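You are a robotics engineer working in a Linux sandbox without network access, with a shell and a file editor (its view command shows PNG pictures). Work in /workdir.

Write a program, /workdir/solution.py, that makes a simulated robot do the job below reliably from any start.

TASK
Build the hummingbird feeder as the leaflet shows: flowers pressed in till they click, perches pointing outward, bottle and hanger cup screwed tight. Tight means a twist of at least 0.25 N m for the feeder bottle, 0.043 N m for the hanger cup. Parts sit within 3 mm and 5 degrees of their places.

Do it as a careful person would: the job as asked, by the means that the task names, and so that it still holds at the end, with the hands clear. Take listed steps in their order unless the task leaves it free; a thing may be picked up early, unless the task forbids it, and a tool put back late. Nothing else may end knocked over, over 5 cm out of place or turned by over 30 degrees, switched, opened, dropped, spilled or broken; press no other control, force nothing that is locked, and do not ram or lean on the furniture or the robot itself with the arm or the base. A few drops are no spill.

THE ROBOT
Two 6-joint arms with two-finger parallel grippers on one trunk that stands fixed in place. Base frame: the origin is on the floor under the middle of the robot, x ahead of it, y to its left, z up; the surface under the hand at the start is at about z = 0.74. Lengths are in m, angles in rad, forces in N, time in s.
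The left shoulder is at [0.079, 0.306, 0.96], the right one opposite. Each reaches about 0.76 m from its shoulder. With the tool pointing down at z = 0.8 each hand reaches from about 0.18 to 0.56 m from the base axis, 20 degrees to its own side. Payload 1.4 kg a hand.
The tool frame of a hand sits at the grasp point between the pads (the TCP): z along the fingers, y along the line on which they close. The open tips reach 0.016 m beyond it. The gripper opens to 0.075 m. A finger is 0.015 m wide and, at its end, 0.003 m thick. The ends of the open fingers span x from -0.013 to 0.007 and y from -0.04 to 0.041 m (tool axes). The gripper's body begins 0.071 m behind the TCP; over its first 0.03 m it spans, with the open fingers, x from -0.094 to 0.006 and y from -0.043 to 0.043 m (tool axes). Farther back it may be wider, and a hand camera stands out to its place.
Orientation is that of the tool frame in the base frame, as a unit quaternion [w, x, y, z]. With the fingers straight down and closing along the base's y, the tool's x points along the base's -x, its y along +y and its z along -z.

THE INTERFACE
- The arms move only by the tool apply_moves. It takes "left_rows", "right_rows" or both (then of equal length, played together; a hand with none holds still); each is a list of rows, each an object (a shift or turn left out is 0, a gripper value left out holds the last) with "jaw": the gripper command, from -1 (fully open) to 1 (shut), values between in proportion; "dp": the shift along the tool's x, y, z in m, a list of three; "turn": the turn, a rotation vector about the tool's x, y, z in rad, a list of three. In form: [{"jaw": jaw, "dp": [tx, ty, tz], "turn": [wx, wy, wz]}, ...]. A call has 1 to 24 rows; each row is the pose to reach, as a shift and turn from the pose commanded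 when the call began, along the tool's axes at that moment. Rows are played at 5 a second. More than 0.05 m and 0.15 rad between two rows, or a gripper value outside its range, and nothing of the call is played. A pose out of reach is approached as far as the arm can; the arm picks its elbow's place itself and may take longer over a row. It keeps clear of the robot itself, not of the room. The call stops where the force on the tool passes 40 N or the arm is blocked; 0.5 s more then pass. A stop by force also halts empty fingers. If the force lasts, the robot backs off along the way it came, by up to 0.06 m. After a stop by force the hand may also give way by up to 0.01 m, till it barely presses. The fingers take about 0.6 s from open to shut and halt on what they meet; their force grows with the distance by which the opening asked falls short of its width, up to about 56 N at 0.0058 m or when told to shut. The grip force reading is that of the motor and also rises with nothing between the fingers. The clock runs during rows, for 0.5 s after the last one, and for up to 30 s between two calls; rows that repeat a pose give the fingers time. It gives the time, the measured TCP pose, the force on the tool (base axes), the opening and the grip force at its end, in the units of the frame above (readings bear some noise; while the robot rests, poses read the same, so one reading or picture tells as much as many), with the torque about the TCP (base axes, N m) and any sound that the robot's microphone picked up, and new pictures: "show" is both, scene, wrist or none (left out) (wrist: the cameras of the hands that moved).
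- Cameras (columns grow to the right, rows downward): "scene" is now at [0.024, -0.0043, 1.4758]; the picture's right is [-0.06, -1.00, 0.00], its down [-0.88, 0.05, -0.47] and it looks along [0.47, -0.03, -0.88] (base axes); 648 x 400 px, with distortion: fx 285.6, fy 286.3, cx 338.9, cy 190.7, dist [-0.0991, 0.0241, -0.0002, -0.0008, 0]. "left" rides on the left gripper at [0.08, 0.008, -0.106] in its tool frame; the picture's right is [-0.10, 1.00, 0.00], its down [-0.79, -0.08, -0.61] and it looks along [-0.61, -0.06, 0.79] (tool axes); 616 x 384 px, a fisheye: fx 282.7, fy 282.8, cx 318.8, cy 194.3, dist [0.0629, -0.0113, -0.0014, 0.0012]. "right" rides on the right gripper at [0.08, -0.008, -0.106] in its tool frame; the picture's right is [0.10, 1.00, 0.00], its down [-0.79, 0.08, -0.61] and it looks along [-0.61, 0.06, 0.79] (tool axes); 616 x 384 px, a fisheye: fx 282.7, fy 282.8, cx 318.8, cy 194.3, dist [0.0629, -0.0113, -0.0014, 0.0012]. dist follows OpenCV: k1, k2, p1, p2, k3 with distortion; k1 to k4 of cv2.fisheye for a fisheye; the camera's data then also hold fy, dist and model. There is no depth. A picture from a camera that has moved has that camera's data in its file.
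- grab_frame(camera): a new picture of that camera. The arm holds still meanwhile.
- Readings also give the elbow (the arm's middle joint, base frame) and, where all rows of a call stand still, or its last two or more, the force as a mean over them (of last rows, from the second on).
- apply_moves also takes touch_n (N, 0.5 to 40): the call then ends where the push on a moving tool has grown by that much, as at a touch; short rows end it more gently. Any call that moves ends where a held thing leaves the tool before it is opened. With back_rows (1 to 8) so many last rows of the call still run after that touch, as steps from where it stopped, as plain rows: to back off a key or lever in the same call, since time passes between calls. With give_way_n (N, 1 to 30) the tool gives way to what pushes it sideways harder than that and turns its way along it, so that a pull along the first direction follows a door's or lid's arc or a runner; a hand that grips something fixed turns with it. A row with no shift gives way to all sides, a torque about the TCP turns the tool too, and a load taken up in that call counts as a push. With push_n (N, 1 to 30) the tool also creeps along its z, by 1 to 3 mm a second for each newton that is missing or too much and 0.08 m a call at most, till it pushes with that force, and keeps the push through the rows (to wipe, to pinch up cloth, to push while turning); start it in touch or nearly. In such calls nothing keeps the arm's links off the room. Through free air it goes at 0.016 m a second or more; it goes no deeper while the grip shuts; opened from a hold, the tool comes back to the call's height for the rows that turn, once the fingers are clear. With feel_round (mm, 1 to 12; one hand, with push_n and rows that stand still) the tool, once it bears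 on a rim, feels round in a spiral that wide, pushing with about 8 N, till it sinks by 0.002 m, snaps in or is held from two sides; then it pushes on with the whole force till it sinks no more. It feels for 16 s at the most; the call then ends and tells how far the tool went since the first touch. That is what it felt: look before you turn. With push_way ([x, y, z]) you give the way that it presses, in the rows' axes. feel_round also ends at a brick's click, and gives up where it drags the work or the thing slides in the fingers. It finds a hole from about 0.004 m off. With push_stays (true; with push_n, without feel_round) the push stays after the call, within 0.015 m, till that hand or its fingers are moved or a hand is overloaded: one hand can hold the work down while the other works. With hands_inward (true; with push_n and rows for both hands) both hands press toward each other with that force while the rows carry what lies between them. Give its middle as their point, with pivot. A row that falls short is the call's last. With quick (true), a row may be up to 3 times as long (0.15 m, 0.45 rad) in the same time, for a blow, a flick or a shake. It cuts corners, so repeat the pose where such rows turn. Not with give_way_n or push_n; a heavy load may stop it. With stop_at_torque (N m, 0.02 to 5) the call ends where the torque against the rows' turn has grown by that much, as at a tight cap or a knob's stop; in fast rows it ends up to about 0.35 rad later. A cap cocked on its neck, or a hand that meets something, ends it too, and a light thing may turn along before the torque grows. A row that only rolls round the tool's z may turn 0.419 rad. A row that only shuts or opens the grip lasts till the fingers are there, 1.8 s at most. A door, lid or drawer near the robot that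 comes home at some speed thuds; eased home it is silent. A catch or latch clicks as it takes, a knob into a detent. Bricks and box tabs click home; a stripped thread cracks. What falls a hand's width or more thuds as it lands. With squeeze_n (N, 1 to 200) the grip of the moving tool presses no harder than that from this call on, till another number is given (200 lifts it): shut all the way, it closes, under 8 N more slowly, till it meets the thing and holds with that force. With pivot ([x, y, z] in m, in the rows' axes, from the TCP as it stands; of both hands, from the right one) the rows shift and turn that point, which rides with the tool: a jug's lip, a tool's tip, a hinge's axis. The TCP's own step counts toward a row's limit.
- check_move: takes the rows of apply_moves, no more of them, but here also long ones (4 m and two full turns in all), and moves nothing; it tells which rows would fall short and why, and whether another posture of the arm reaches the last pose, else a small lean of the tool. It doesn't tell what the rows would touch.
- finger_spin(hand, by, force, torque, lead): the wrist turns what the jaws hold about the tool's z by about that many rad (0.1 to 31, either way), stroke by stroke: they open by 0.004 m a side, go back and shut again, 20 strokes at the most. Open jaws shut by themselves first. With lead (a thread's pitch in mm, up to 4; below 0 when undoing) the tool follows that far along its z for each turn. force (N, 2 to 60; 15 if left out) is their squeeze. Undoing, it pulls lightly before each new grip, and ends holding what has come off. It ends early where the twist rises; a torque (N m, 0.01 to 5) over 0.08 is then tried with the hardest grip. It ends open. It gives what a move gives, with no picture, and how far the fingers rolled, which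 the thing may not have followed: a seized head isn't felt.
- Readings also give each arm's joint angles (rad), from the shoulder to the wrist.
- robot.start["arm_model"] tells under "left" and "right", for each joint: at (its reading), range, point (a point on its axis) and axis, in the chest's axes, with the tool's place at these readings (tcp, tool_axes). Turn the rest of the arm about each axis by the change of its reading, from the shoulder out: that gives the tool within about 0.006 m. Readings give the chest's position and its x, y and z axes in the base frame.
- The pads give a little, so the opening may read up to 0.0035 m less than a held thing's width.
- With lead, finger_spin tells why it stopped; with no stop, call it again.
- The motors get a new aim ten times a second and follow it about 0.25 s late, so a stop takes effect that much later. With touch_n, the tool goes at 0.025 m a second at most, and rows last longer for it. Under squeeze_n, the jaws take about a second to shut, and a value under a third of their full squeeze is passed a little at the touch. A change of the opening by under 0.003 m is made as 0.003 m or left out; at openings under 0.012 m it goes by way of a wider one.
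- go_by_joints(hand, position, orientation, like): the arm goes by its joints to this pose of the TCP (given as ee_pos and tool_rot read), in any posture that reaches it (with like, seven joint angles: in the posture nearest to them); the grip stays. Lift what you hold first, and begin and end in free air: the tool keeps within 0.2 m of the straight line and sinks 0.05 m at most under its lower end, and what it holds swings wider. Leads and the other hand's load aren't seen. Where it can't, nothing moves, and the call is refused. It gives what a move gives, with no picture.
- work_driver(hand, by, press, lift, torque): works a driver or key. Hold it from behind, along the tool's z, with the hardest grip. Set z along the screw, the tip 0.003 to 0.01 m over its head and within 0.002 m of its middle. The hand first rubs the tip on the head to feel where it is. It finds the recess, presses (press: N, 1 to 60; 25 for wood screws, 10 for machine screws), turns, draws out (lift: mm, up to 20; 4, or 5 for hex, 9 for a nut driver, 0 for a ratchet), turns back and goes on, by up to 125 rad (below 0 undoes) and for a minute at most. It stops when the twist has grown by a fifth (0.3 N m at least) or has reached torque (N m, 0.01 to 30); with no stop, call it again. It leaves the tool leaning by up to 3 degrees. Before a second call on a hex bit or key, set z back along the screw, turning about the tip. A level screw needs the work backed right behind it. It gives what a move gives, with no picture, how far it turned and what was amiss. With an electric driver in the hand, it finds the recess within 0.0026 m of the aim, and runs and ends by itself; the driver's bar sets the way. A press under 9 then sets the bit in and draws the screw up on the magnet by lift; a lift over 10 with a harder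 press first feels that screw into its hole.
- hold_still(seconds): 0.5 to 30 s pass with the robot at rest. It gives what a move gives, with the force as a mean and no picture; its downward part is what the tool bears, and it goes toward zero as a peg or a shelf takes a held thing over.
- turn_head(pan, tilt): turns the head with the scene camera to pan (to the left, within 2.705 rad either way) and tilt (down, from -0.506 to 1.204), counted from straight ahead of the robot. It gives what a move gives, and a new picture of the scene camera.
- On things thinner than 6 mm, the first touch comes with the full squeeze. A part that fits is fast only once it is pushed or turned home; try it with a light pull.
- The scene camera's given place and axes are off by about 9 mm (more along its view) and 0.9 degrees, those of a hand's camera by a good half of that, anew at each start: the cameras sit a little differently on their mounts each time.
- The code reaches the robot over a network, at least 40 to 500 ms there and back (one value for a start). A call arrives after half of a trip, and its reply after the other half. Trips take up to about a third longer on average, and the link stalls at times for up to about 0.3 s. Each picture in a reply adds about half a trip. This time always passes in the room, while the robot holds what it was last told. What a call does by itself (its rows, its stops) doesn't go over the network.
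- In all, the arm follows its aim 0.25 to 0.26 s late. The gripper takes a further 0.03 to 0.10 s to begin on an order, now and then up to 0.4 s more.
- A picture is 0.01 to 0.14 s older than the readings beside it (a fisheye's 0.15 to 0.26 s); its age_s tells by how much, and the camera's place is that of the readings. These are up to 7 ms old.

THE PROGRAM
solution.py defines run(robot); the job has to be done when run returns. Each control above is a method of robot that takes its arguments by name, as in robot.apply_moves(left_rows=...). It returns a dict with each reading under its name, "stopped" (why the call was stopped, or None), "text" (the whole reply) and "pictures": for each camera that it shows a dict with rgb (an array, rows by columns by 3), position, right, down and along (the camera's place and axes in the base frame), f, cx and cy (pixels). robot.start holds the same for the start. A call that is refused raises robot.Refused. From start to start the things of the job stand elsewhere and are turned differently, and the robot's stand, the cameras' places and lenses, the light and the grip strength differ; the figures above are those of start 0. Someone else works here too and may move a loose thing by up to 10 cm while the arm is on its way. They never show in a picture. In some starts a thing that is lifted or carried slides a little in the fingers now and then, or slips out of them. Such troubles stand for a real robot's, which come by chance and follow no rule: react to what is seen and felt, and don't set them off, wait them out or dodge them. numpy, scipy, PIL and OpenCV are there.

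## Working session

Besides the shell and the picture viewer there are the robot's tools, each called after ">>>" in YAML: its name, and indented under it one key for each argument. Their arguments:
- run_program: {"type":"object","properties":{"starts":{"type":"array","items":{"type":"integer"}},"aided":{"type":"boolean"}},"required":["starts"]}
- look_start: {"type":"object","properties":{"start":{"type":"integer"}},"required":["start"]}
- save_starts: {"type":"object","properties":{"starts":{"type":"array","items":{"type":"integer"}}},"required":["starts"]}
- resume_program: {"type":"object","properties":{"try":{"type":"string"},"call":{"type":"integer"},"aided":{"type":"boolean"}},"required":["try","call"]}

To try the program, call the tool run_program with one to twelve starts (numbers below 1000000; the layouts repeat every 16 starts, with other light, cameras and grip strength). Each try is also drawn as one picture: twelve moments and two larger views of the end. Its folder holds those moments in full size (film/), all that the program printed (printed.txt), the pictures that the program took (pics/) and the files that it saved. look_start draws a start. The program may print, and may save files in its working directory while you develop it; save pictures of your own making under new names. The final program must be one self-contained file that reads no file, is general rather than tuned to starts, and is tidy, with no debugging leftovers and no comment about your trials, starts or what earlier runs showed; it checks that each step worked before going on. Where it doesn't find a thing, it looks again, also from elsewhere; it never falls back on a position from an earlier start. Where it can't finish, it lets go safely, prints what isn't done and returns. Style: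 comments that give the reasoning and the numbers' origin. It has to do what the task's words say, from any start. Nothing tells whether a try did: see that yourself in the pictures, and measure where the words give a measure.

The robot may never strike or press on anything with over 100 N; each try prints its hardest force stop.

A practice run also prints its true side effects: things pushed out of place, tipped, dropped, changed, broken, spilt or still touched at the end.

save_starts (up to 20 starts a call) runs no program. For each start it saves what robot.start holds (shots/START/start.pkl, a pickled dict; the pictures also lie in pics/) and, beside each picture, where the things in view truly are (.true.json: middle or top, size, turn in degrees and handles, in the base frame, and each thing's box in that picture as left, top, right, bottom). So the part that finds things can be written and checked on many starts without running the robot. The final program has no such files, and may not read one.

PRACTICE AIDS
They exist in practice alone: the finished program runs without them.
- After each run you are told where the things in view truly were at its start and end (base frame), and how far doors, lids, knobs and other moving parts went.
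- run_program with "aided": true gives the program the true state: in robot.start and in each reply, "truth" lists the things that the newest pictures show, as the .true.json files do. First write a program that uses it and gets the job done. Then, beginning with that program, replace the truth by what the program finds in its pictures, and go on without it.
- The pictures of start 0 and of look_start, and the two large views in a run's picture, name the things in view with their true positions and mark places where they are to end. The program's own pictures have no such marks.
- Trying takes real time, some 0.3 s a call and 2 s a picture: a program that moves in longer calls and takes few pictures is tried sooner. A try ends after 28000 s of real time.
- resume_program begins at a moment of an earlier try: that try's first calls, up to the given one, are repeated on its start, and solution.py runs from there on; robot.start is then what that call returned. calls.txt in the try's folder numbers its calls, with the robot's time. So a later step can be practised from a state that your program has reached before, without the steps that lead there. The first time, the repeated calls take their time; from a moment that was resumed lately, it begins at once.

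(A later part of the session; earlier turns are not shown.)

```bash
cd /workdir/dev; cat src/55_kinds.py src/60_scene.py
```

```text
# ---------------------------------------------------------------- the kinds of things, and how to hold them

class Grips:
    """Hand poses in a part's frame, with the width between the pads and whether they do for mounting."""

    def __init__(self, shape, spots, weight):
        """spots: (middle between the pads, turns of the closing line y, width, mm from the fingertips, mounts)."""
        poses, widths, mounts = [], [], []
        for middle, turns, width, inset, mount in spots:
            some = combos(shift(*np.multiply(middle, MM)), turns, turn(Y, circle(24)), turn(Z, [0, np.pi]),
                          shift(z=(inset - FINGER[-1, 0]) * MM))
            some = some[self.gap(shape, some, (width + 5) * MM) > 1.5 * MM]
            poses.append(some)
            widths += [width * MM] * len(some)
            mounts.append(-some[:, 2, 2] > mount)
        self.poses, self.widths, self.mounts = np.concatenate(poses), np.array(widths), np.concatenate(mounts)
        # Thin spots make poor grips, and so do those far from the middle of a heavy part: it may swing round.
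        levers = np.linalg.norm(self.poses[:, :3, 3] - shape.centre, axis=1)
        self.costs = 0.8 * (self.widths < 6 * MM) + 4 * ramp(weight * levers, 0.07, 0.09)

    @staticmethod
    def gap(shape, poses, opening):
        """How near the fingers are to the part itself."""
        hand = hand_spheres(opening)
        return (shape.distance(apply(poses, hand[:, :3]), 0.05) - hand[:, 3]).min(-1)


class Kind:
    """period: the turn about z after which it looks the same.  tumbles: the orientations to try when it may
    lie any way.  level: it normally stands flat.  squeeze, weight: in N."""

    def __init__(self, name, shape, colour, period, tumbles=None, level=False, spots=(), squeeze=25, weight=0.0, screwed=False):
        self.name, self.shape, self.colour, self.period = name, shape, colour, period
        self.tumbles, self.level, self.squeeze, self.weight, self.screwed = tumbles, level, squeeze, weight, screwed
        self.grips = Grips(shape, spots, weight) if spots else None


def half_turn(count):
    return turn(Z, circle(count, np.pi))


# A grip mounts its part if the fingers point down the part's axis at least this well (a cosine).
# What is to be screwed has to be held straight from behind.
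SLANTED, STRAIGHT, NEVER = 0.49, 0.999, 2
BASIN = Kind("basin", basin_shape(), CLEAR, 2 * np.pi / 3, level=True, weight=2.0,
             spots=[((x, y, 15), turn(Z, angle), 16.6, 5.5, NEVER) for (x, y), angle in zip(on_thirds(SOCKET_CIRCLE + 3), THIRDS)])
COVER = Kind("cover", cover_shape(), RED, 2 * np.pi / 3, all_turns(120, 4, 2 * np.pi / 3), level=True,
             spots=[((0, 0, z), half_turn(9), 46.6, 5.5, SLANTED) for z in (12, 14.5)])
FLOWER = Kind("flower", flower_shape(), YELLOW, np.pi / 3, all_turns(100, 2, np.pi / 3),
              spots=[((0, 0, 20), half_turn(3), 22.9, 4.5, SLANTED), ((0, 0, 5), half_turn(6), 7.4, 5, NEVER),
                     ((0, 0, 20), turn(Z, 30 * DEG) @ half_turn(3), 24.9, 4.5, NEVER)])
PERCH = Kind("perch", perch_shape(), GREEN, 2 * np.pi, all_turns(150, 20),
             spots=[((0, 0, 28), half_turn(1), 13.1, 6, SLANTED), ((2, 0, 31), half_turn(1), 13.1, 4.5, SLANTED),
                    ((0, 0, 8), half_turn(2), 10.1, 5, NEVER), ((22, 0, 25), half_turn(1), 5, 5, NEVER),
                    ((31, 0, 25), turn(X, np.pi / 2), 5, 6, NEVER)])
BOTTLE = Kind("bottle", bottle_shape(), RED, 0, all_turns(500, 1), squeeze=45, weight=1.6, screwed=True,
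              spots=[((0, 0, z), half_turn(4), 55, 10, mount) for z, mount in ((42, NEVER), (56, NEVER), (80, NEVER), (108, STRAIGHT))]
              + [((0, 0, 9), half_turn(12), 25.2, 6, NEVER)])
CUP = Kind("hanger cup", cup_shape(), COPPER, np.pi, all_turns(180, 3, np.pi), squeeze=15, screwed=True,
           spots=[((0, 0, 24), half_turn(6), 45.2, 6, STRAIGHT), ((0, 0, 5.5), half_turn(6), 18.8, 5, NEVER),
                  ((0, 0, 49), half_turn(1), 3.2, 8, NEVER)])
# The boards that the parts came on are only known as obstacles.
BOARDS = [Kind("bottle rack", rack_shape(), BOARD, 2 * np.pi, level=True),
          Kind("flower board", flower_board_shape(), BOARD, np.pi, level=True),
          Kind("perch board", perch_board_shape(), BOARD, 2 * np.pi, level=True)]
# The gripper's body and roll housing, as far as they hide things from the other camera.
HAND_BODY = Shape([(prism(oblong(-94, 6, -43, 43), -101, -57), NOTHING), (prism(ring(32, 10, (-44, 0)), -200, -100), NOTHING)])

# How far a thing may have shifted unseen: standing flat, lying any way, in the fingers, mounted.
SLACK_LEVEL, SLACK_LOOSE = spread((0.02, 0.02, 0), (0, 0, 0.2)), spread(0.008, 0.15)
SLACK_HELD, SLACK_MOUNTED = spread(3 * MM, 0.15), spread(2.5 * MM, 0.1)


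class Thing(Node):
    def __init__(self, belief, kind):
        self.kind, self.shape, self.known, self.slack = kind, kind.shape, False, SLACK_LOOSE
        self.failed, self.turned = [], 0.0  # the picks that did not work; how far it has been screwed down
        super().__init__(belief, None, np.eye(4), np.zeros(6))

    def give(self):
        """Its motions for shifts along and turns about the axes in which it gives: at its middle, its seat or the pads."""
        seat = np.eye(4) if isinstance(self.parent, Thing) else inverse(self.value)
        axes = adjoint(shift(*self.shape.centre) if self.parent is None else seat)
        axes[5] *= self.kind.period > 0  # no picture shows a round thing's turn about its axis
        return axes

    def blur(self, deviation):
        return self.give() @ super().blur(deviation) @ self.give().T

    def put(self, parent, pose, deviation, slack):
        self.reset(parent, pose if parent is None else inverse(parent.pose()) @ pose, deviation)
        self.known, self.slack = True, slack

    def lose(self):
        self.put(None, self.pose(), SLACK_LOOSE, SLACK_LOOSE)
        self.known = False

    def stand(self, pose, doubt):
        """Level on the table at this place and heading."""
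        pose = shift(pose[0, 3], pose[1, 3], TABLE) @ turn(Z, heading(pose))
        self.put(None, pose, spread((doubt, doubt, 1 * MM), (0.003, 0.003, doubt / 0.04)), SLACK_LEVEL)

    def trouble(self, arm):
        """An added cost for each grip: those like one that has failed are tried last."""
        poses = self.kind.grips.poses
        return sum((3 * ramp(angle_between(poses, pick.grip), 0.7, 0) for pick in self.failed if pick.arm is arm), np.zeros(len(poses)))

    def middle(self):
        return apply(self.pose(), self.shape.centre)[0]


# ---------------------------------------------------------------- what is where

def support(count):
    """The share of an outline that was found; a few points alone prove little."""
    return count[0] / (count[1] + 4)


def evidence(covariance, normal, gradient):
    """The log likelihood, but for a constant, of a measurement under a prior."""
    blend = np.eye(6) + covariance @ normal
    return (gradient @ np.linalg.solve(blend, covariance @ gradient) - np.linalg.slogdet(blend)[1]) / 2


class Fit:
    """A shape, with all that is mounted on it, laid on its edges in a view."""

    def __init__(self, view, members, others, pose, prior, reaches):
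        start = pose
        for reach in reaches:
            self.measured = [pose @ local for _, local in members]
            own = [(shape, where) for (shape, _), where in zip(members, self.measured)]
            self.terms = [view.measure(shape, where, others + own, reach) for shape, where in own]
            normal, gradient, self.count = (sum(values) for values in zip(*self.terms))
            axes = adjoint(pose)
            self.normal, drift = axes.T @ normal @ axes, to_twist(inverse(start) @ pose)
            change = np.linalg.solve(np.eye(6) + prior @ self.normal, prior @ (axes.T @ gradient + self.normal @ drift))
            pose = pose @ from_twist(change - drift)
        self.pose, self.support = pose, support(self.count)
        if members[0][0].glossy.any():
            self.distrust(apply(inverse(pose), view.pose[:3, 3])[0], members[0][0])

    def distrust(self, eye, shape):
        """Reflections shift a glossy outline as a whole, by a millimetre or so; seen end on, it tells no tilt."""
        tilt = 0.01 + 0.1 * ramp(abs(unit(eye - shape.centre)[2]), 0.75, 0.87)
        near = adjoint(self.pose @ shift(z=np.clip(eye[2], 0.02, 0.13) if tilt > 0.02 else shape.centre[2]))
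        normal, gradient, count = self.terms[0]
        blend = np.linalg.inv(np.eye(6) + normal @ near @ np.diag(spread(0.6 * MM, tilt) ** 2) @ near.T)
        self.terms[0] = blend @ normal, blend @ gradient, count
        self.normal = adjoint(self.pose).T @ blend @ normal @ adjoint(self.pose)


MOVED, ANYWHERE = 0.13, 0.3  # how far a thing is sought: others move things by up to 0.1 m
NARROW, WIDE = (5, 4, 3, 2, 2), (12, 10, 8, 6, 4, 3, 2, 2)  # how far (px) edges are sought, step by step


class Scene:
    """Both arms and all things in one estimate, and its update from pictures."""

    def __init__(self, robot):
        self.robot, self.belief, self.chance = robot, Belief(), np.random.default_rng(0)
        self.left, self.right = self.arms = [Arm(robot, self.belief, side) for side in ("left", "right")]
        self.things = [Thing(self.belief, kind) for kind in [BASIN, COVER, BOTTLE, CUP] + [FLOWER, PERCH] * 3 + BOARDS]
        self.basin, self.cover, self.bottle, self.cup = self.things[:4]
        picture = robot.turn_head(pan=0.0, tilt=1.0)["pictures"]["scene"]  # straight ahead shows the whole table
        self.head = Node(self.belief, None, camera_pose(picture), spread((5 * MM, 5 * MM, 9 * MM), 0.012))

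    def other(self, arm):
        return self.right if arm is self.left else self.left

    def family(self, thing):
        return [thing] + [part for part in self.things if part.known and part.parent is thing]

    def members(self, thing):
        back = inverse(thing.pose())
        return [(part.shape, back @ part.pose()) for part in self.family(thing)]

    def bodies(self, without):
        return ([(thing.shape, thing.pose()) for thing in self.things if thing.known and thing not in without]
                + [(shape, arm.pose()) for arm in self.arms if arm.hand not in without
                   for shape in (fingers_shape(arm.width), HAND_BODY)])

    def known_points(self, without, spacing=3 * MM):
        clouds = [apply(thing.pose(), thing.shape.skin(spacing)[0]) for thing in self.things
                  if thing.known and thing not in without and thing.kind.colour != BOARD]
        return np.vstack(clouds + [np.zeros((0, 3))])

    def relative(self, node, other):
        """How a node's pose as seen from another changes with the estimated quantities, in its own axes."""
        return adjoint(inverse(node.pose())) @ (node.jacobian() - other.jacobian())

    def doubt(self, node, other):
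        rows = self.relative(node, other)
        return rows @ self.belief.covariance @ rows.T

    def linearised(self, view, nodes, fit):
        """A fit as normal equations for all estimated quantities."""
        normal, gradient = 0, 0
        for node, measured, (node_normal, node_gradient, _) in zip(nodes, fit.measured, fit.terms):
            own, rows = adjoint(measured), self.relative(node, view.camera)
            weight = own.T @ node_normal @ own
            miss = to_twist(inverse(measured) @ view.pose @ inverse(view.camera.pose()) @ node.pose())
            normal, gradient = normal + rows.T @ weight @ rows, gradient + rows.T @ (own.T @ node_gradient - weight @ miss)
        return normal, gradient

    def update(self, view, nodes, fit):
        for _ in range(3):
            covariance = self.belief.step(*self.linearised(view, nodes, fit))
        self.belief.accept(covariance)
        view.pose = view.camera.pose()

    def see_fingers(self, arm, view):
        """The fingers' outline ties the camera to the hand.  Tells whether it was found."""
        fingers, prior = [(fingers_shape(arm.width), np.eye(4))], self.doubt(arm.hand, arm.camera)
        # The camera may be farther off its place than edges are sought, most of all along its view.
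        starts = view.pose @ combos(shift([0, -0.006, 0.006]), shift(y=[0, -0.006, 0.006]), shift(z=[0, -0.012, 0.012]))
        fit = max((Fit(view, fingers, [], start @ inverse(view.pose) @ arm.pose(), prior, (8, 6, 4, 3, 2, 2)) for start in starts),
                  key=lambda fit: fit.support)
        if fit.support > 0.55:
            self.update(view, [arm.hand], fit)
        return fit.support > 0.55

    def rematch(self, view, thing, reach):
        """Poses near the believed one, shifted and turned on the table, that suit the colours in a view."""
        spacing = 0.7 * match_cell(thing.shape.radius)
        skins = [(apply(local, shape.skin(spacing)[0]), shape.skin(spacing)[1]) for shape, local in self.members(thing)]
        turns = turn(Z, np.arange(-55, 61 if reach < ANYWHERE else 301, 5) * DEG) @ frame(thing.pose()[:3, :3])
        return match_poses([view], np.vstack([s[0] for s in skins]), np.concatenate([s[1] for s in skins]), turns,
                           thing.middle(), reach, (0,) if thing.slack is SLACK_LEVEL else (0, 0.008), 3,
                           self.known_points(self.family(thing)))

    def observe(self, view, thing, reach=MOVED):
        """Update the estimate with a thing's outline in a view.  Tells whether it was found.

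        If it is not where it should be, it is sought as far as it may have slid or, by reach, been moved.
        """
        view.pose = view.camera.pose()
        family, members, pose = self.family(thing), self.members(thing), thing.pose()
        others, tight, slack = self.bodies(family), self.doubt(thing, view.camera), thing.blur(thing.slack)
        sure = 0.5 if self.bottle in family else 0.62  # reflections break up the bottle's outline
        fit = Fit(view, members, others, pose, tight, NARROW)
        if fit.support < sure + 0.15 and reach:
            starts = [pose]
            if fit.support < sure and thing.parent is None:
                starts += self.rematch(view, thing, reach)
            elif fit.support < sure:
                starts += list(pose @ from_twist(1.5 * np.vstack([np.eye(6), -np.eye(6)]) * thing.slack @ thing.give().T))
            for start in starts:
                wide = Fit(view, members, others, start, tight + slack, WIDE)
                if wide.support > fit.support + (0.06 if start is pose or thing.parent is None else 0.12):
                    fit = wide
                if fit.support > sure + 0.15:
                    break
        if fit.support < sure - 0.15 or fit.count[0] < 18:
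            return False
        miss = fit.normal @ to_twist(inverse(pose) @ fit.pose)
        moved = evidence(tight + slack, fit.normal, miss) > evidence(tight, fit.normal, miss) + 3
        if moved and (fit.support < sure - 0.05 or fit.count[0] < 28):
            return False
        if moved and thing.slack is SLACK_LEVEL:
            thing.stand(fit.pose, 0.02)
        elif moved:
            thing.put(thing.parent, fit.pose, thing.slack, thing.slack)
        self.update(view, family, fit)
        if thing.slack is SLACK_LOOSE:
            self.ground(thing)
        return True

    def ground(self, thing):
        """A loose part that is found near the table's top, or under it, rests on it."""
        points = apply(thing.pose(), thing.shape.vertices)
        lowest = points[points[:, 2].argmin()]
        miss = TABLE - lowest[2]
        if miss > -3 * MM:
            row = np.r_[Z, np.cross(lowest, Z)] @ thing.jacobian() / (1.5 * MM)
            self.belief.accept(self.belief.step(np.outer(row, row), row * miss / (1.5 * MM)))

    def identify(self, views, place, things):
        """Which of these unplaced things lies at a place, and how.  The arm is still at the last view."""
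        tried = []
        for thing in {thing.kind: thing for thing in things}.values():
            kind = thing.kind
            points, colours = kind.shape.skin(0.7 * match_cell(kind.shape.radius))
            level = turn(Z, circle(round(kind.period / (3 * DEG)), kind.period)) if kind.level else None
            for turns in (level, kind.tumbles):
                if turns is None or (kind.level and turns is not level and tried[-1][0] > 0.55):
                    continue
                flat = turns is level
                # Both views together tell most, but only where the arm's error is the same in both.
                poses = [pose for some, heights in ((views, (0, 0.005, 0.01)), (views[:1], (0,)), (views[1:], (0,)))
                         for pose in match_poses(some, points, colours, turns, place, 0.02 + 0.7 * kind.shape.radius,
                                                 (0,) if flat else heights, 2 if flat else 4, self.known_points(()))]
                fits = [self.judge(views, kind.shape, pose, flat) + (thing, flat) for pose in poses]
                tried.append(max(fits, key=lambda entry: entry[0]))
        score, pose, thing, flat = max(tried, key=lambda entry: entry[0])
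        for twist in self.chance.normal(0, spread(2 * MM, 0.18), (12, 6)):  # out of a false minimum
            if 0.4 < score < 0.82 and not flat:
                start = pose @ shift(*thing.shape.centre) @ from_twist(twist) @ shift(*-thing.shape.centre)
                score, pose = max((score, pose), self.judge(views, thing.shape, start, flat), key=lambda entry: entry[0])
        if score < (0.48 if thing.kind.colour == BOARD or thing.kind is BOTTLE else 0.6):
            return None
        if thing.kind is BOTTLE:  # it is eight-sided and lies on one of its flats
            pose = pose @ turn(Z, np.arctan2(pose[2, 1], pose[2, 0]))
        if flat:
            thing.stand(pose, 3 * MM)
        else:
            thing.put(None, pose, spread(3 * MM, 0.1), SLACK_LOOSE)
        self.observe(views[-1], thing, 0)
        return thing

    def judge(self, views, shape, pose, flat):
        """A guessed pose refined on the views in turn, each of which may be off by its own error; and its support."""
        members, others, counts = [(shape, np.eye(4))], self.bodies(()), []
        doubt = prior = np.diag((spread((0.01, 0.01, 2 * MM), (0.005, 0.005, 0.1)) if flat else spread(8 * MM, 0.25)) ** 2)
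        for view, reaches in zip(views * 2, (WIDE, WIDE, WIDE[2:], WIDE[2:])):
            fit = Fit(view, members, others, pose, doubt, reaches)
            doubt = np.linalg.inv(np.linalg.inv(prior) + fit.normal) + np.diag(spread(2.5 * MM, 0.01) ** 2)
            pose, counts = fit.pose, counts + [fit.count]
            if len(counts) == 2 and max(map(support, counts)) < 0.3:
                break
        return support(sum(counts[-2:])), pose
```

```bash
cd /workdir/dev; cat src/40_belief.py; sed -n 1,85p src/50_arm.py; cat src/70_motion.py src/75_finder.py
```

```text
# ---------------------------------------------------------------- the estimate

class Belief:
    """The joint covariance of all estimated quantities."""

    def __init__(self):
        self.nodes, self.covariance = [], np.zeros((0, 0))

    def add(self, node, size):
        start = len(self.covariance)
        self.covariance = np.pad(self.covariance, (0, size))
        self.nodes.append(node)
        return slice(start, start + size)

    def step(self, normal, gradient):
        """One Gauss-Newton step of the iterated Kalman update; gives the covariance that it would leave."""
        drift = np.concatenate([node.drift() for node in self.nodes])
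        after = np.linalg.solve(np.eye(len(drift)) + self.covariance @ normal, self.covariance)
        change = after @ (gradient + normal @ drift) - drift
        for node in self.nodes:
            node.step(change[node.slot])
        return (after + after.T) / 2

    def accept(self, covariance):
        self.covariance = covariance
        for node in self.nodes:
            node.prior = node.value


def spread(lengths, angles):
    return np.r_[np.broadcast_to(lengths, 3), np.broadcast_to(angles, 3)]


class Node:
    """A frame whose pose in its parent frame is estimated."""

    def __init__(self, belief, parent, value, deviation):
        self.belief, self.slot = belief, belief.add(self, len(deviation))
        self.reset(parent, value, deviation)

    def reset(self, parent, value, deviation):
        self.parent, self.value, self.prior = parent, value, value
        self.belief.covariance[self.slot] = self.belief.covariance[:, self.slot] = 0
        self.loosen(deviation)

    def blur(self, deviation):
        return np.diag(np.square(deviation))

    def loosen(self, deviation):
        self.belief.covariance[self.slot, self.slot] += self.blur(deviation)

    def pose(self):
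        return self.value if self.parent is None else self.parent.pose() @ self.value

    def motions(self):
        return adjoint(self.pose())

    def jacobian(self):
        """How the frame moves (about the base frame's origin) with each estimated quantity."""
        out = np.zeros((6, len(self.belief.covariance))) if self.parent is None else self.parent.jacobian()
        out[:, self.slot] += self.motions()
        return out

    def drift(self):
        return to_twist(inverse(self.prior) @ self.value)

    def step(self, change):
        self.value = self.value @ from_twist(change)


# ---------------------------------------------------------------- the arms

# Link lengths and joint ranges are those of robot.start["arm_model"], without its dummy third joint.
UPPER_ARM, FOREARM, WRIST, TOOL = 0.264, (0.245, 0.06), 0.074, (0.044, 0.1663)
LOWEST = np.array([-2.583, -1.536, 0.035, -1.536, 0.035, -2.059])
HIGHEST = np.array([3.019, 2.059, 3.054, 1.536, 3.107, 2.059])
# From the readings while pressing on the table: each joint's spring (N m / rad), and how far it stays
# behind its aim through friction (rad).
STIFFNESS = np.array([80, 80, 80, 10, 10, 10.0])
FRICTION = np.array([3.7, 13, 6.5, 5, 7, 5]) * 1e-3
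SHORT_MOVE = np.array([0.8, 1.05, 0.7, 0.85, 0.85, 0.75])  # the share of that which shows in moves of a millimetre or two
PLAY = 0.003  # half the first joint's backlash; gravity keeps the others' to one side
# Rough link masses (link, centre, kg): only the trend of the sag matters, its size is estimated.
MASSES = ((1, (0, 0, 0.13), 1.2), (2, (0.12, 0, 0.05), 0.9), (3, (0.05, 0, 0.03), 0.45), (4, (0, 0, 0), 0.35),
          (5, (-0.03, 0, -0.1), 0.8))
DOWN = turn(Y, np.pi)
# What the error model leaves unexplained at one posture.
WOBBLE = spread(0.7 * MM, 0.004)


def link_frames(sign, q):
    """The six link frames (the last is the tool's) over the arm's foot; sign is 1 for the right arm."""
    q = np.moveaxis(q, -1, 0)
    steps = (shift(z=0.04) @ turn(Z, sign * q[0]), shift(0.02) @ turn(Y, q[1]),
             shift(z=UPPER_ARM) @ turn(Y, q[2] - np.pi / 2), shift(FOREARM[0], 0, FOREARM[1]) @ turn(Y, q[3]),
             shift(WRIST) @ turn(Z, sign * (np.pi / 2 - q[4])),
             turn(X, sign * q[5]) @ turn(Y, np.pi / 2) @ shift(TOOL[0], 0, TOOL[1]))
    frames = [steps[0]]
    for step in steps[1:]:
        frames.append(frames[-1] @ step)
    return np.stack(frames, -3)


def joint_motions(sign, frames):
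    """For each joint the motion that one rad gives (..., 6 components, 6 joints), about the frames' origin."""
    axes = np.stack([sign * frames[..., 0, :3, 2], frames[..., 1, :3, 1], frames[..., 2, :3, 1], frames[..., 3, :3, 1],
                     -sign * frames[..., 4, :3, 2], sign * frames[..., 4, :3, 0]], -2)
    return np.swapaxes(np.concatenate([np.cross(frames[..., :3, 3][..., [0, 1, 2, 3, 4, 4], :], axes), axes], -1), -1, -2)


def joints_for(sign, pose):
    """Inverse kinematics, elbow up; NaN where the arm is too short."""
    wrist = apply(pose, np.array([-TOOL[0], 0, -TOOL[1]]))[..., 0, :]
    swing = np.arctan2(wrist[..., 1], wrist[..., 0])
    local = turn(Z, -swing) @ pose
    yaw, pitch = np.arcsin(np.clip(local[..., 1, 2], -1, 1)), np.arctan2(-local[..., 2, 2], local[..., 0, 2])
    out = np.hypot(wrist[..., 0], wrist[..., 1]) - 0.02 - WRIST * np.cos(pitch)
    up = wrist[..., 2] - 0.04 + WRIST * np.sin(pitch)
    span, fore = np.hypot(out, up), np.hypot(*FOREARM)
    with np.errstate(invalid="ignore"):
        shoulder = np.arctan2(out, up) - np.arccos((UPPER_ARM ** 2 + span ** 2 - fore ** 2) / (2 * UPPER_ARM * span))
        elbow = np.arccos((span ** 2 - UPPER_ARM ** 2 - fore ** 2) / (2 * UPPER_ARM * fore))
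    elbow = elbow + np.arctan2(FOREARM[1], FOREARM[0])
    roll = turn(Z, -yaw) @ turn(Y, -pitch) @ local
    return np.stack([sign * swing, shoulder, elbow, (pitch - shoulder - elbow + 1.5 * np.pi) % (2 * np.pi) - np.pi,
                     np.pi / 2 - sign * yaw, sign * np.arctan2(roll[..., 2, 1], roll[..., 1, 1])], -1)


def leeway(q):
    """How far (rad) a posture is from a joint's end, a straight elbow or the wrist's gimbal lock."""
    low, high = LOWEST + [0, 0, 0.45, 0, 0.15, 0], HIGHEST - [0, 0, 0, 0, 0.15, 0]
    return np.nan_to_num(np.minimum(q - low, high - q).min(-1), nan=-9)


class Joints(Node):
    """The chain from foot to tool.  Estimated for each joint: offset, sag under load, backlash."""

    def __init__(self, belief, foot, sign):
        # Offsets (rad), sag (rad / N m), backlash (rad) and the first joint's play, from fits to many views.
        usual = np.r_[np.zeros(6), 0, 0.4, 1.2, 3, 2, 2, 0, 0, 0, 2, 1, 0, 2.5] * 1e-3
        super().__init__(belief, foot, usual, np.r_[25, 15, 15, 35, 25, 35, 0, 0.5, 1.2, 2.5, 2.5, 2.5, 0, 0, 0, 2, 2, 1.5, 1.2] * 1e-3)
        self.sign, self.read, self.play, self.known = sign, np.zeros(6), 0.0, (None, None, None, None)

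    def causes(self, q):
        """(..., 6, 19): what each estimated quantity adds to each joint's angle at these readings."""
        frames = link_frames(self.sign, q)
        motions, load = joint_motions(self.sign, frames), np.zeros(q.shape)
        for link, centre, mass in MASSES:
            place = apply(frames[..., link, :, :], np.array(centre))[..., 0, :]
            rise = motions[..., 2, :] + motions[..., 3, :] * place[..., 1:2] - motions[..., 4, :] * place[..., :1]
            load -= 9.8 * mass * rise * (np.arange(6) <= link)
        eye = np.eye(6) + 0 * q[..., None]
        return np.concatenate([eye, eye * load[..., None], eye * np.tanh(load / 0.05)[..., None],
                               -eye[..., :1] * self.play_at(q)[..., None, None]], -1)

# ---------------------------------------------------------------- paths

# The robot's own deck and the arms' feet on it, triangulated from the cameras: front, half width, bottom, top.
DECK, FEET = (0.159, 0.43, 0.795, 0.861), (0.13, 0.4, 0.86, 0.93)
SHY = 0.01  # by check_move, the robot keeps its arms about this far from them
ROOM = 0.02  # clearance sought on free paths: the arm runs up to 0.01 m off its aim
WALL_YS = np.arange(-0.7, 0.6, 0.02)


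def from_deck(points):
    x, y, z = np.moveaxis(points, -1, 0)
    return np.min([np.linalg.norm(np.maximum([x - front, abs(y) - half, np.maximum(bottom - z, z - top)], 0), axis=0)
                   for front, half, bottom, top in (DECK, FEET)], 0)


def from_refusal(arm, postures, opening):
    """How far the arm, by its readings, stays from where the robot stops it before the deck."""
    centres, radii = arm_spheres(arm.origin @ link_frames(arm.sign, postures), opening)
    return (from_deck(centres) - radii).min(-1) - SHY


class Motion(Scene):
    """Clearances, routes, and places to look from."""

    def __init__(self, robot):
        super().__init__(robot)
        self.wall, self.edge = np.full(len(WALL_YS), 9.0), 0.0  # x of the leaflets' feet and the table's near edge
        self.wary = 0.045  # the arms' bulk keeps this much farther from the leaflets; less once they are calibrated

    def clearance(self, centres, radii, without=(), limit=ROOM, table=True):
        """The least gap from each set of spheres (..., n, 3) to the room and the things that nobody holds."""
        x, y, z = np.moveaxis(centres, -1, 0)
        lean = np.minimum(0.25 * (z - TABLE), 0.055) - self.wary * ramp(radii, 0.003, 0.01)
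        wall = np.hypot(np.maximum(np.interp(y, WALL_YS, self.wall) + lean - x, 0), np.maximum(z - TABLE - 0.27, 0))
        # Brushing the table does no harm, so it counts as 2 mm farther away.
        gap = np.minimum(np.minimum(z - TABLE + 2 * MM if table else 1, np.minimum(wall, from_deck(centres))) - radii, limit)
        radii = np.broadcast_to(radii, gap.shape)
        for thing in self.things:
            if thing.known and thing not in without and all(thing is not arm.held for arm in self.arms):
                near = np.linalg.norm(centres - thing.middle(), axis=-1) < thing.shape.radius + radii + limit
                for some in (near & (radii < 0.008), near & (radii >= 0.008)):
                    if some.any():
                        reach = limit + radii[some].max()
                        distance = thing.shape.distance(apply(inverse(thing.pose()), centres[some]), reach)
                        gap[some] = np.minimum(gap[some], distance - radii[some])
        return gap.min(-1)

    def spheres(self, arm, postures, opening=None):
        """Spheres round the arm and what it holds."""
        frames = arm.joints.frames(postures)
        centres, radii = arm_spheres(frames, arm.width if opening is None else opening)
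        if arm.held:
            points = apply(arm.held.value, arm.held.shape.skin(8 * MM)[0])
            centres = np.concatenate([centres, apply(frames[..., 5, :, :], points)], -2)
            radii = np.r_[radii, np.full(len(points), 2 * MM)]
        return centres, radii

    def room(self, arm, postures, elbow_room=0.0):
        """The arm's clearance in these postures; the other arm counts as nearer by elbow_room."""
        centres, radii = self.spheres(arm, postures)
        other_centres, other_radii = self.spheres(self.other(arm), self.other(arm).q)
        apart = np.array([gaps(some, radii, other_centres, other_radii).min() for some in centres])
        return np.min([self.clearance(centres, radii), apart - elbow_room, from_refusal(arm, postures, arm.width)], 0)

    def free(self, arm, corners, ends):
        """Whether a path keeps its distance; near its ends it only has to gain on their own clearance."""
        legs = [np.linspace(a, b, int(abs(b - a).max() / 0.045) + 2) for a, b in zip(corners, corners[1:])]
        postures = np.vstack(legs)
        places = arm.read_pose(postures)[:, :3, 3]
        needed = np.minimum(*(gap - 2 * MM + 0.15 * np.linalg.norm(places - places[k], axis=1) for k, gap in zip((0, -1), ends)))
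        needed = np.minimum(needed, 0.9 * ROOM)
        return all((self.room(arm, postures[k::3]) >= needed[k::3]).all() for k in range(min(3, len(postures))))

    def route(self, arm, goal, then=()):
        """Corners of a free path to a posture, or None: straight, over the top, or by a random detour.

        then: postures that the robot also has to allow, straight on from there.
        """
        if leeway(goal) < -0.02 or not np.isfinite(then).all():
            return None
        ends = self.room(arm, np.array([arm.q, goal]))
        poses = arm.joints.frames(np.array([arm.q, goal]))[:, 5]
        lifts = shift([0, -0.03, -0.07], 0, [0.04, 0.08, 0.1])
        raised = [[[]] + [[q] for q in arm.solve(np.vstack([lifts @ pose, pose @ shift(z=[-0.045])])) if leeway(q) > 0] for pose in poses]
        # Far from its ends a path stays high if it can, as something may have been moved under it.
        far = np.linalg.norm(poses[0, :2, 3] - poses[1, :2, 3]) > 0.08
        low = (poses[:, 2, 3] < TABLE + 0.085) & far
        ways = [a + b for a, b in sorted(((a, b) for a in raised[0] for b in raised[1]),
                                         key=lambda way: (np.array([len(way[0]), len(way[1])]) != low).sum())]
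        for _ in range(40):
            detour = (arm.q + goal) / 2 + self.chance.normal([0, -0.25, 0, 0, 0, 0], 0.3)
            if leeway(detour) > 0:
                ways.append(raised[0][self.chance.integers(len(raised[0]))] + [detour] + raised[1][self.chance.integers(len(raised[1]))])
        free = (way + [goal] for way in ways if self.free(arm, [arm.q] + way + [goal], ends))
        return next((way for way in islice(free, 3) if arm.allowed(way + list(then))), None)

    def go(self, arm, goal, then=()):
        corners = self.route(arm, goal, then)
        if corners is None:
            raise Blocked(f"the {arm.side} arm finds no free way")
        arm.travel(corners)

    def park(self, *arms):
        """To the side, out of the other arm's way and the head camera's sight."""
        for arm in arms:
            goal = arm.solve((shift(0.24, -0.47 * arm.sign, 0.96) @ turn(Z, -0.5 * arm.sign) @ DOWN)[None])[0]
            if abs(goal - arm.q).max() > 0.1:
                self.go(arm, goal)

    def make_room(self, arm, point):
        if np.linalg.norm(self.other(arm).pose()[:2, 3] - point[:2]) < 0.4:
            self.park(self.other(arm))

    def look(self, arm, *where, **how):
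        self.post(arm, *where, **how)
        return arm.view()

    def post(self, arm, point, unlike=(), distance=0.16, height=0.03, without=()):
        """Take the arm's camera near a point, from a direction unlike the given ones.

        height: the hand stays that far above the table, for things not yet known.
        """
        turns = combos(turn(Z, circle(12)), turn(Y, np.array([10, -15, -35]) * DEG), turn(X, np.array([-25, 0, 25]) * DEG), DOWN)
        # Above the picture's middle, so that the fingers stay short of the point and do not hide it.
        aims = [np.array([0, -np.sin(up), np.cos(up)]) * distance * k for up in (0.15, 0.32, 0.48) for k in (1, 1.15, 1.35, 1.6)]
        poses = shift(*point) @ combos(turns, shift(*-apply(arm.camera.value, np.array(aims)).T))
        postures = arm.solve(poses)
        eyes = (poses @ arm.camera.value)[:, :3, 3]
        ways = unit(point - eyes)
        cost = (np.linalg.norm(point - eyes, axis=1) / 0.04 + 0.6 * np.linalg.norm(postures - arm.q, axis=1)
                + 4 * ramp(ways[:, 2], -0.5, -0.2) + sum(4 * ramp(ways @ way, 0.5, 1.0) for way in unlike))
        good = np.flatnonzero((leeway(postures) > 0.1) & (poses[:, 2, 3] > TABLE + height + 0.02))
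        other = self.spheres(self.other(arm), self.other(arm).q)
        for some in np.array_split(good[np.argsort(cost[good])], len(good) // 20 + 1):
            sight = point - ways[some, None] * np.arange(0.03, 0.13, 0.008)[:, None]
            seen = np.minimum(self.clearance(sight, 0.0, without), gaps(sight, 0.0, *other).min(-1)) > 6 * MM
            for k in some[seen]:
                corners = self.room(arm, postures[k][None], 0.025)[0] > 0.8 * ROOM and self.route(arm, postures[k])
                if corners:
                    return arm.travel(corners)
        raise Blocked(f"the {arm.side} arm finds no place to look from")


# ---------------------------------------------------------------- finding the things

class Finder(Motion):
    """Calibration, and the search for things: coarsely from the head, then closely from the hands."""

    def overview(self):
        self.park(*self.arms)
        picture = self.robot.grab_frame(camera="scene")["pictures"]["scene"]
        return View(picture, self.head, colour_cast(picture["rgb"]))

    def overviews(self):
        """Ever more views of the table, for as long as something is missing."""
        yield self.overview()
        for y in (-0.1, -0.3, -0.5, 0.1, 0.3):
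            for x in (self.edge + 0.06, self.edge + 0.22):
                point = np.array([x, y, TABLE])
                try:
                    yield self.look(self.nearer(point), point, distance=0.27, height=0.09)
                except Failed:
                    pass

    def nearer(self, point):
        """The arm on that side; the other one makes room."""
        arm = self.left if point[1] > 0 else self.right
        self.make_room(arm, point)
        return arm

    def map_table(self, view):
        """Where the leaflets stand (they are far less red than wood), and where the table begins."""
        xs = np.arange(0.14, 0.95, 0.004)
        a = chroma(view.from_above(xs, WALL_YS, TABLE))[0] - view.cast[0]
        paper = np.cumsum((a < 0.1) & (a > -0.2) & (xs[:, None] > 0.4), 0)
        span = 20
        step = paper[2 * span:] - 2 * paper[span:-span] + paper[:-2 * span]
        step[np.cumsum(np.cumsum(step > 0.6 * span, 0) > 0, 0) > span] = 0  # the nearest step counts
        feet = np.where(step.max(0) > 0.6 * span, xs[span:-span][step.argmax(0)], 9.0)
        self.wall = ndimage.minimum_filter1d(ndimage.median_filter(feet, 3), 3)
        # The floor can have the table's colour, so the edge is counted from the leaflets, which stand 0.335 m behind it.
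        self.edge = min(np.median(self.wall[abs(WALL_YS) < 0.35]), 0.75) - 0.335

    def calibrate(self):
        """Both hands look at the basin from many sides, which shows the errors of their joints and cameras."""
        for view in self.overviews():
            if view.camera is self.head:
                self.map_table(view)
                overview = view
            self.basin.stand(shift(0.45), 0.2)
            if self.observe(view, self.basin, ANYWHERE):
                break
        else:
            raise Failed("the basin is nowhere to be seen")
        for arm in self.arms:
            ways, found, fingers = [], 0, 0
            self.park(self.other(arm))
            while (found < 5 or fingers < 3) and len(ways) < 11:
                arm.jaw = 0.02 if len(ways) % 3 == 1 and fingers < 3 else FULL_OPENING
                view = self.look(arm, self.basin.middle(), ways, 0.2, 0.09 if found < 2 else 0.07)
                ways.append(unit(self.basin.middle() - view.pose[:3, 3]))
                if fingers < 3:
                    fingers += self.see_fingers(arm, view)
                found += self.observe(view, self.basin)
            if found < 3 or not fingers:
                raise Failed(f"the {arm.side} camera does not make out the basin and its own fingers")
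        overview.pose = self.head.pose()
        self.map_table(overview)
        self.wary = 0.008

    def patches(self, view, kind):
        """Places where a view shows a kind's colour that no known thing explains, strongest first."""
        xs, ys = np.arange(self.edge - 0.05, 0.8, 3 * MM), np.arange(-0.68, 0.5, 3 * MM)
        board = kind.colour == BOARD
        plane = TABLE + (0.008 if board else min(kind.shape.radius / 2, 0.02))
        like = likeness(kind.colour, view.from_above(xs, ys, plane), view.cast)
        if board:
            like = like - ndimage.gaussian_filter(like, 25)
        like = like * (xs[:, None] < np.interp(ys, WALL_YS, self.wall) - 0.008)
        for thing in self.things:
            if thing.known and (thing.kind.colour != BOARD or board):
                covered = stamp(view.onto_plane(apply(thing.pose(), thing.shape.skin(3 * MM)[0]), plane), xs, ys)
                like = like * (1 - cv2.dilate(covered, np.ones((5, 5), np.uint8)))
        blur = min(kind.shape.radius / 2, 0.025) / (3 * MM)
        like = ndimage.gaussian_filter(like, blur)
        i, j = np.nonzero((like == ndimage.maximum_filter(like, int(3 * blur))) & (like > 0.07))
        return np.c_[xs[i], ys[j], np.full(len(i), plane)][np.argsort(-like[i, j])]

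    def inspect(self, place, things):
        """Close views of a place, and which of the things they show."""
        arm, kind = self.nearer(place), things[0].kind
        views, ways = [], []
        for _ in range(3):
            views.append(self.look(arm, place, ways, 0.27 if kind.colour == BOARD else 0.17, 0.07))
            ways.append(unit(place - views[-1].pose[:3, 3]))
            self.recheck(views[-1], place)
            if len(views) == 1 and kind.colour != BOARD:
                near = [spot for spot in self.patches(views[0], kind) if np.linalg.norm(spot - place) < 0.05]
                if not near:
                    return
                place = min(near, key=lambda spot: np.linalg.norm(spot - place))
            if len(views) > 1 and self.identify(views[-2:], place, things):
                return

    def recheck(self, view, place):
        """Known things next to a place steady the camera's pose."""
        for thing in self.things:
            if thing.known and thing.parent is None and thing.kind.colour != BOARD:
                if np.linalg.norm(thing.middle() - place) < 0.1 + thing.shape.radius:
                    self.observe(view, thing, 0)

    def centred(self, view, place, kind):
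        """A board's patch may lie anywhere along it; this gives its middle."""
        if kind.colour != BOARD:
            return place
        points, colours = kind.shape.skin(0.7 * match_cell(kind.shape.radius))
        pose = match_poses([view], points, colours, turn(Z, circle(30, np.pi)), place, 0.08, (0,), 1, self.known_points(()))[0]
        return np.r_[pose[:2, 3], place[2]]

    def forget_moved(self, view):
        """Loose parts whose colour is gone from their place in the head camera's view count as unknown."""
        if not self.observe(view, self.basin) and not self.observe(view, self.basin, ANYWHERE):
            self.basin.stand(self.basin.pose(), 0.03)
        for thing in self.things[1:]:
            if thing.known and thing.parent is None and thing.kind.colour != BOARD:
                points = apply(inverse(view.pose) @ thing.pose(), thing.shape.skin(3 * MM)[0])
                in_sight = view.onto_plane(apply(view.pose, points), DECK[3])[:, 0].min() > DECK[0]
                if in_sight and likeness(thing.kind.colour, view.sample(view.project(points)[None]), view.cast).mean() < 0.12:
                    thing.known = False

    def search(self, things):
        """Check the head camera's view for changes, and find those of the things whose place is not known."""
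        for view in self.overviews():
            if view.camera is self.head:
                self.forget_moved(view)
            for colour in (RED, COPPER, YELLOW, GREEN, BOARD):
                tried = []
                while len(tried) < 6:
                    missing = [thing for thing in things if not thing.known and thing.kind.colour == colour]
                    places = [place for place in (self.patches(view, missing[0].kind) if missing else ())
                              if all(np.linalg.norm(place - old) > 0.6 * missing[0].shape.radius for old in tried)]
                    if not places:
                        break
                    tried.append(places[0])
                    try:
                        self.inspect(self.centred(view, places[0], missing[0].kind), missing)
                    except Failed:
                        pass
            if all(thing.known or thing.kind.colour == BOARD for thing in things):
                return
```

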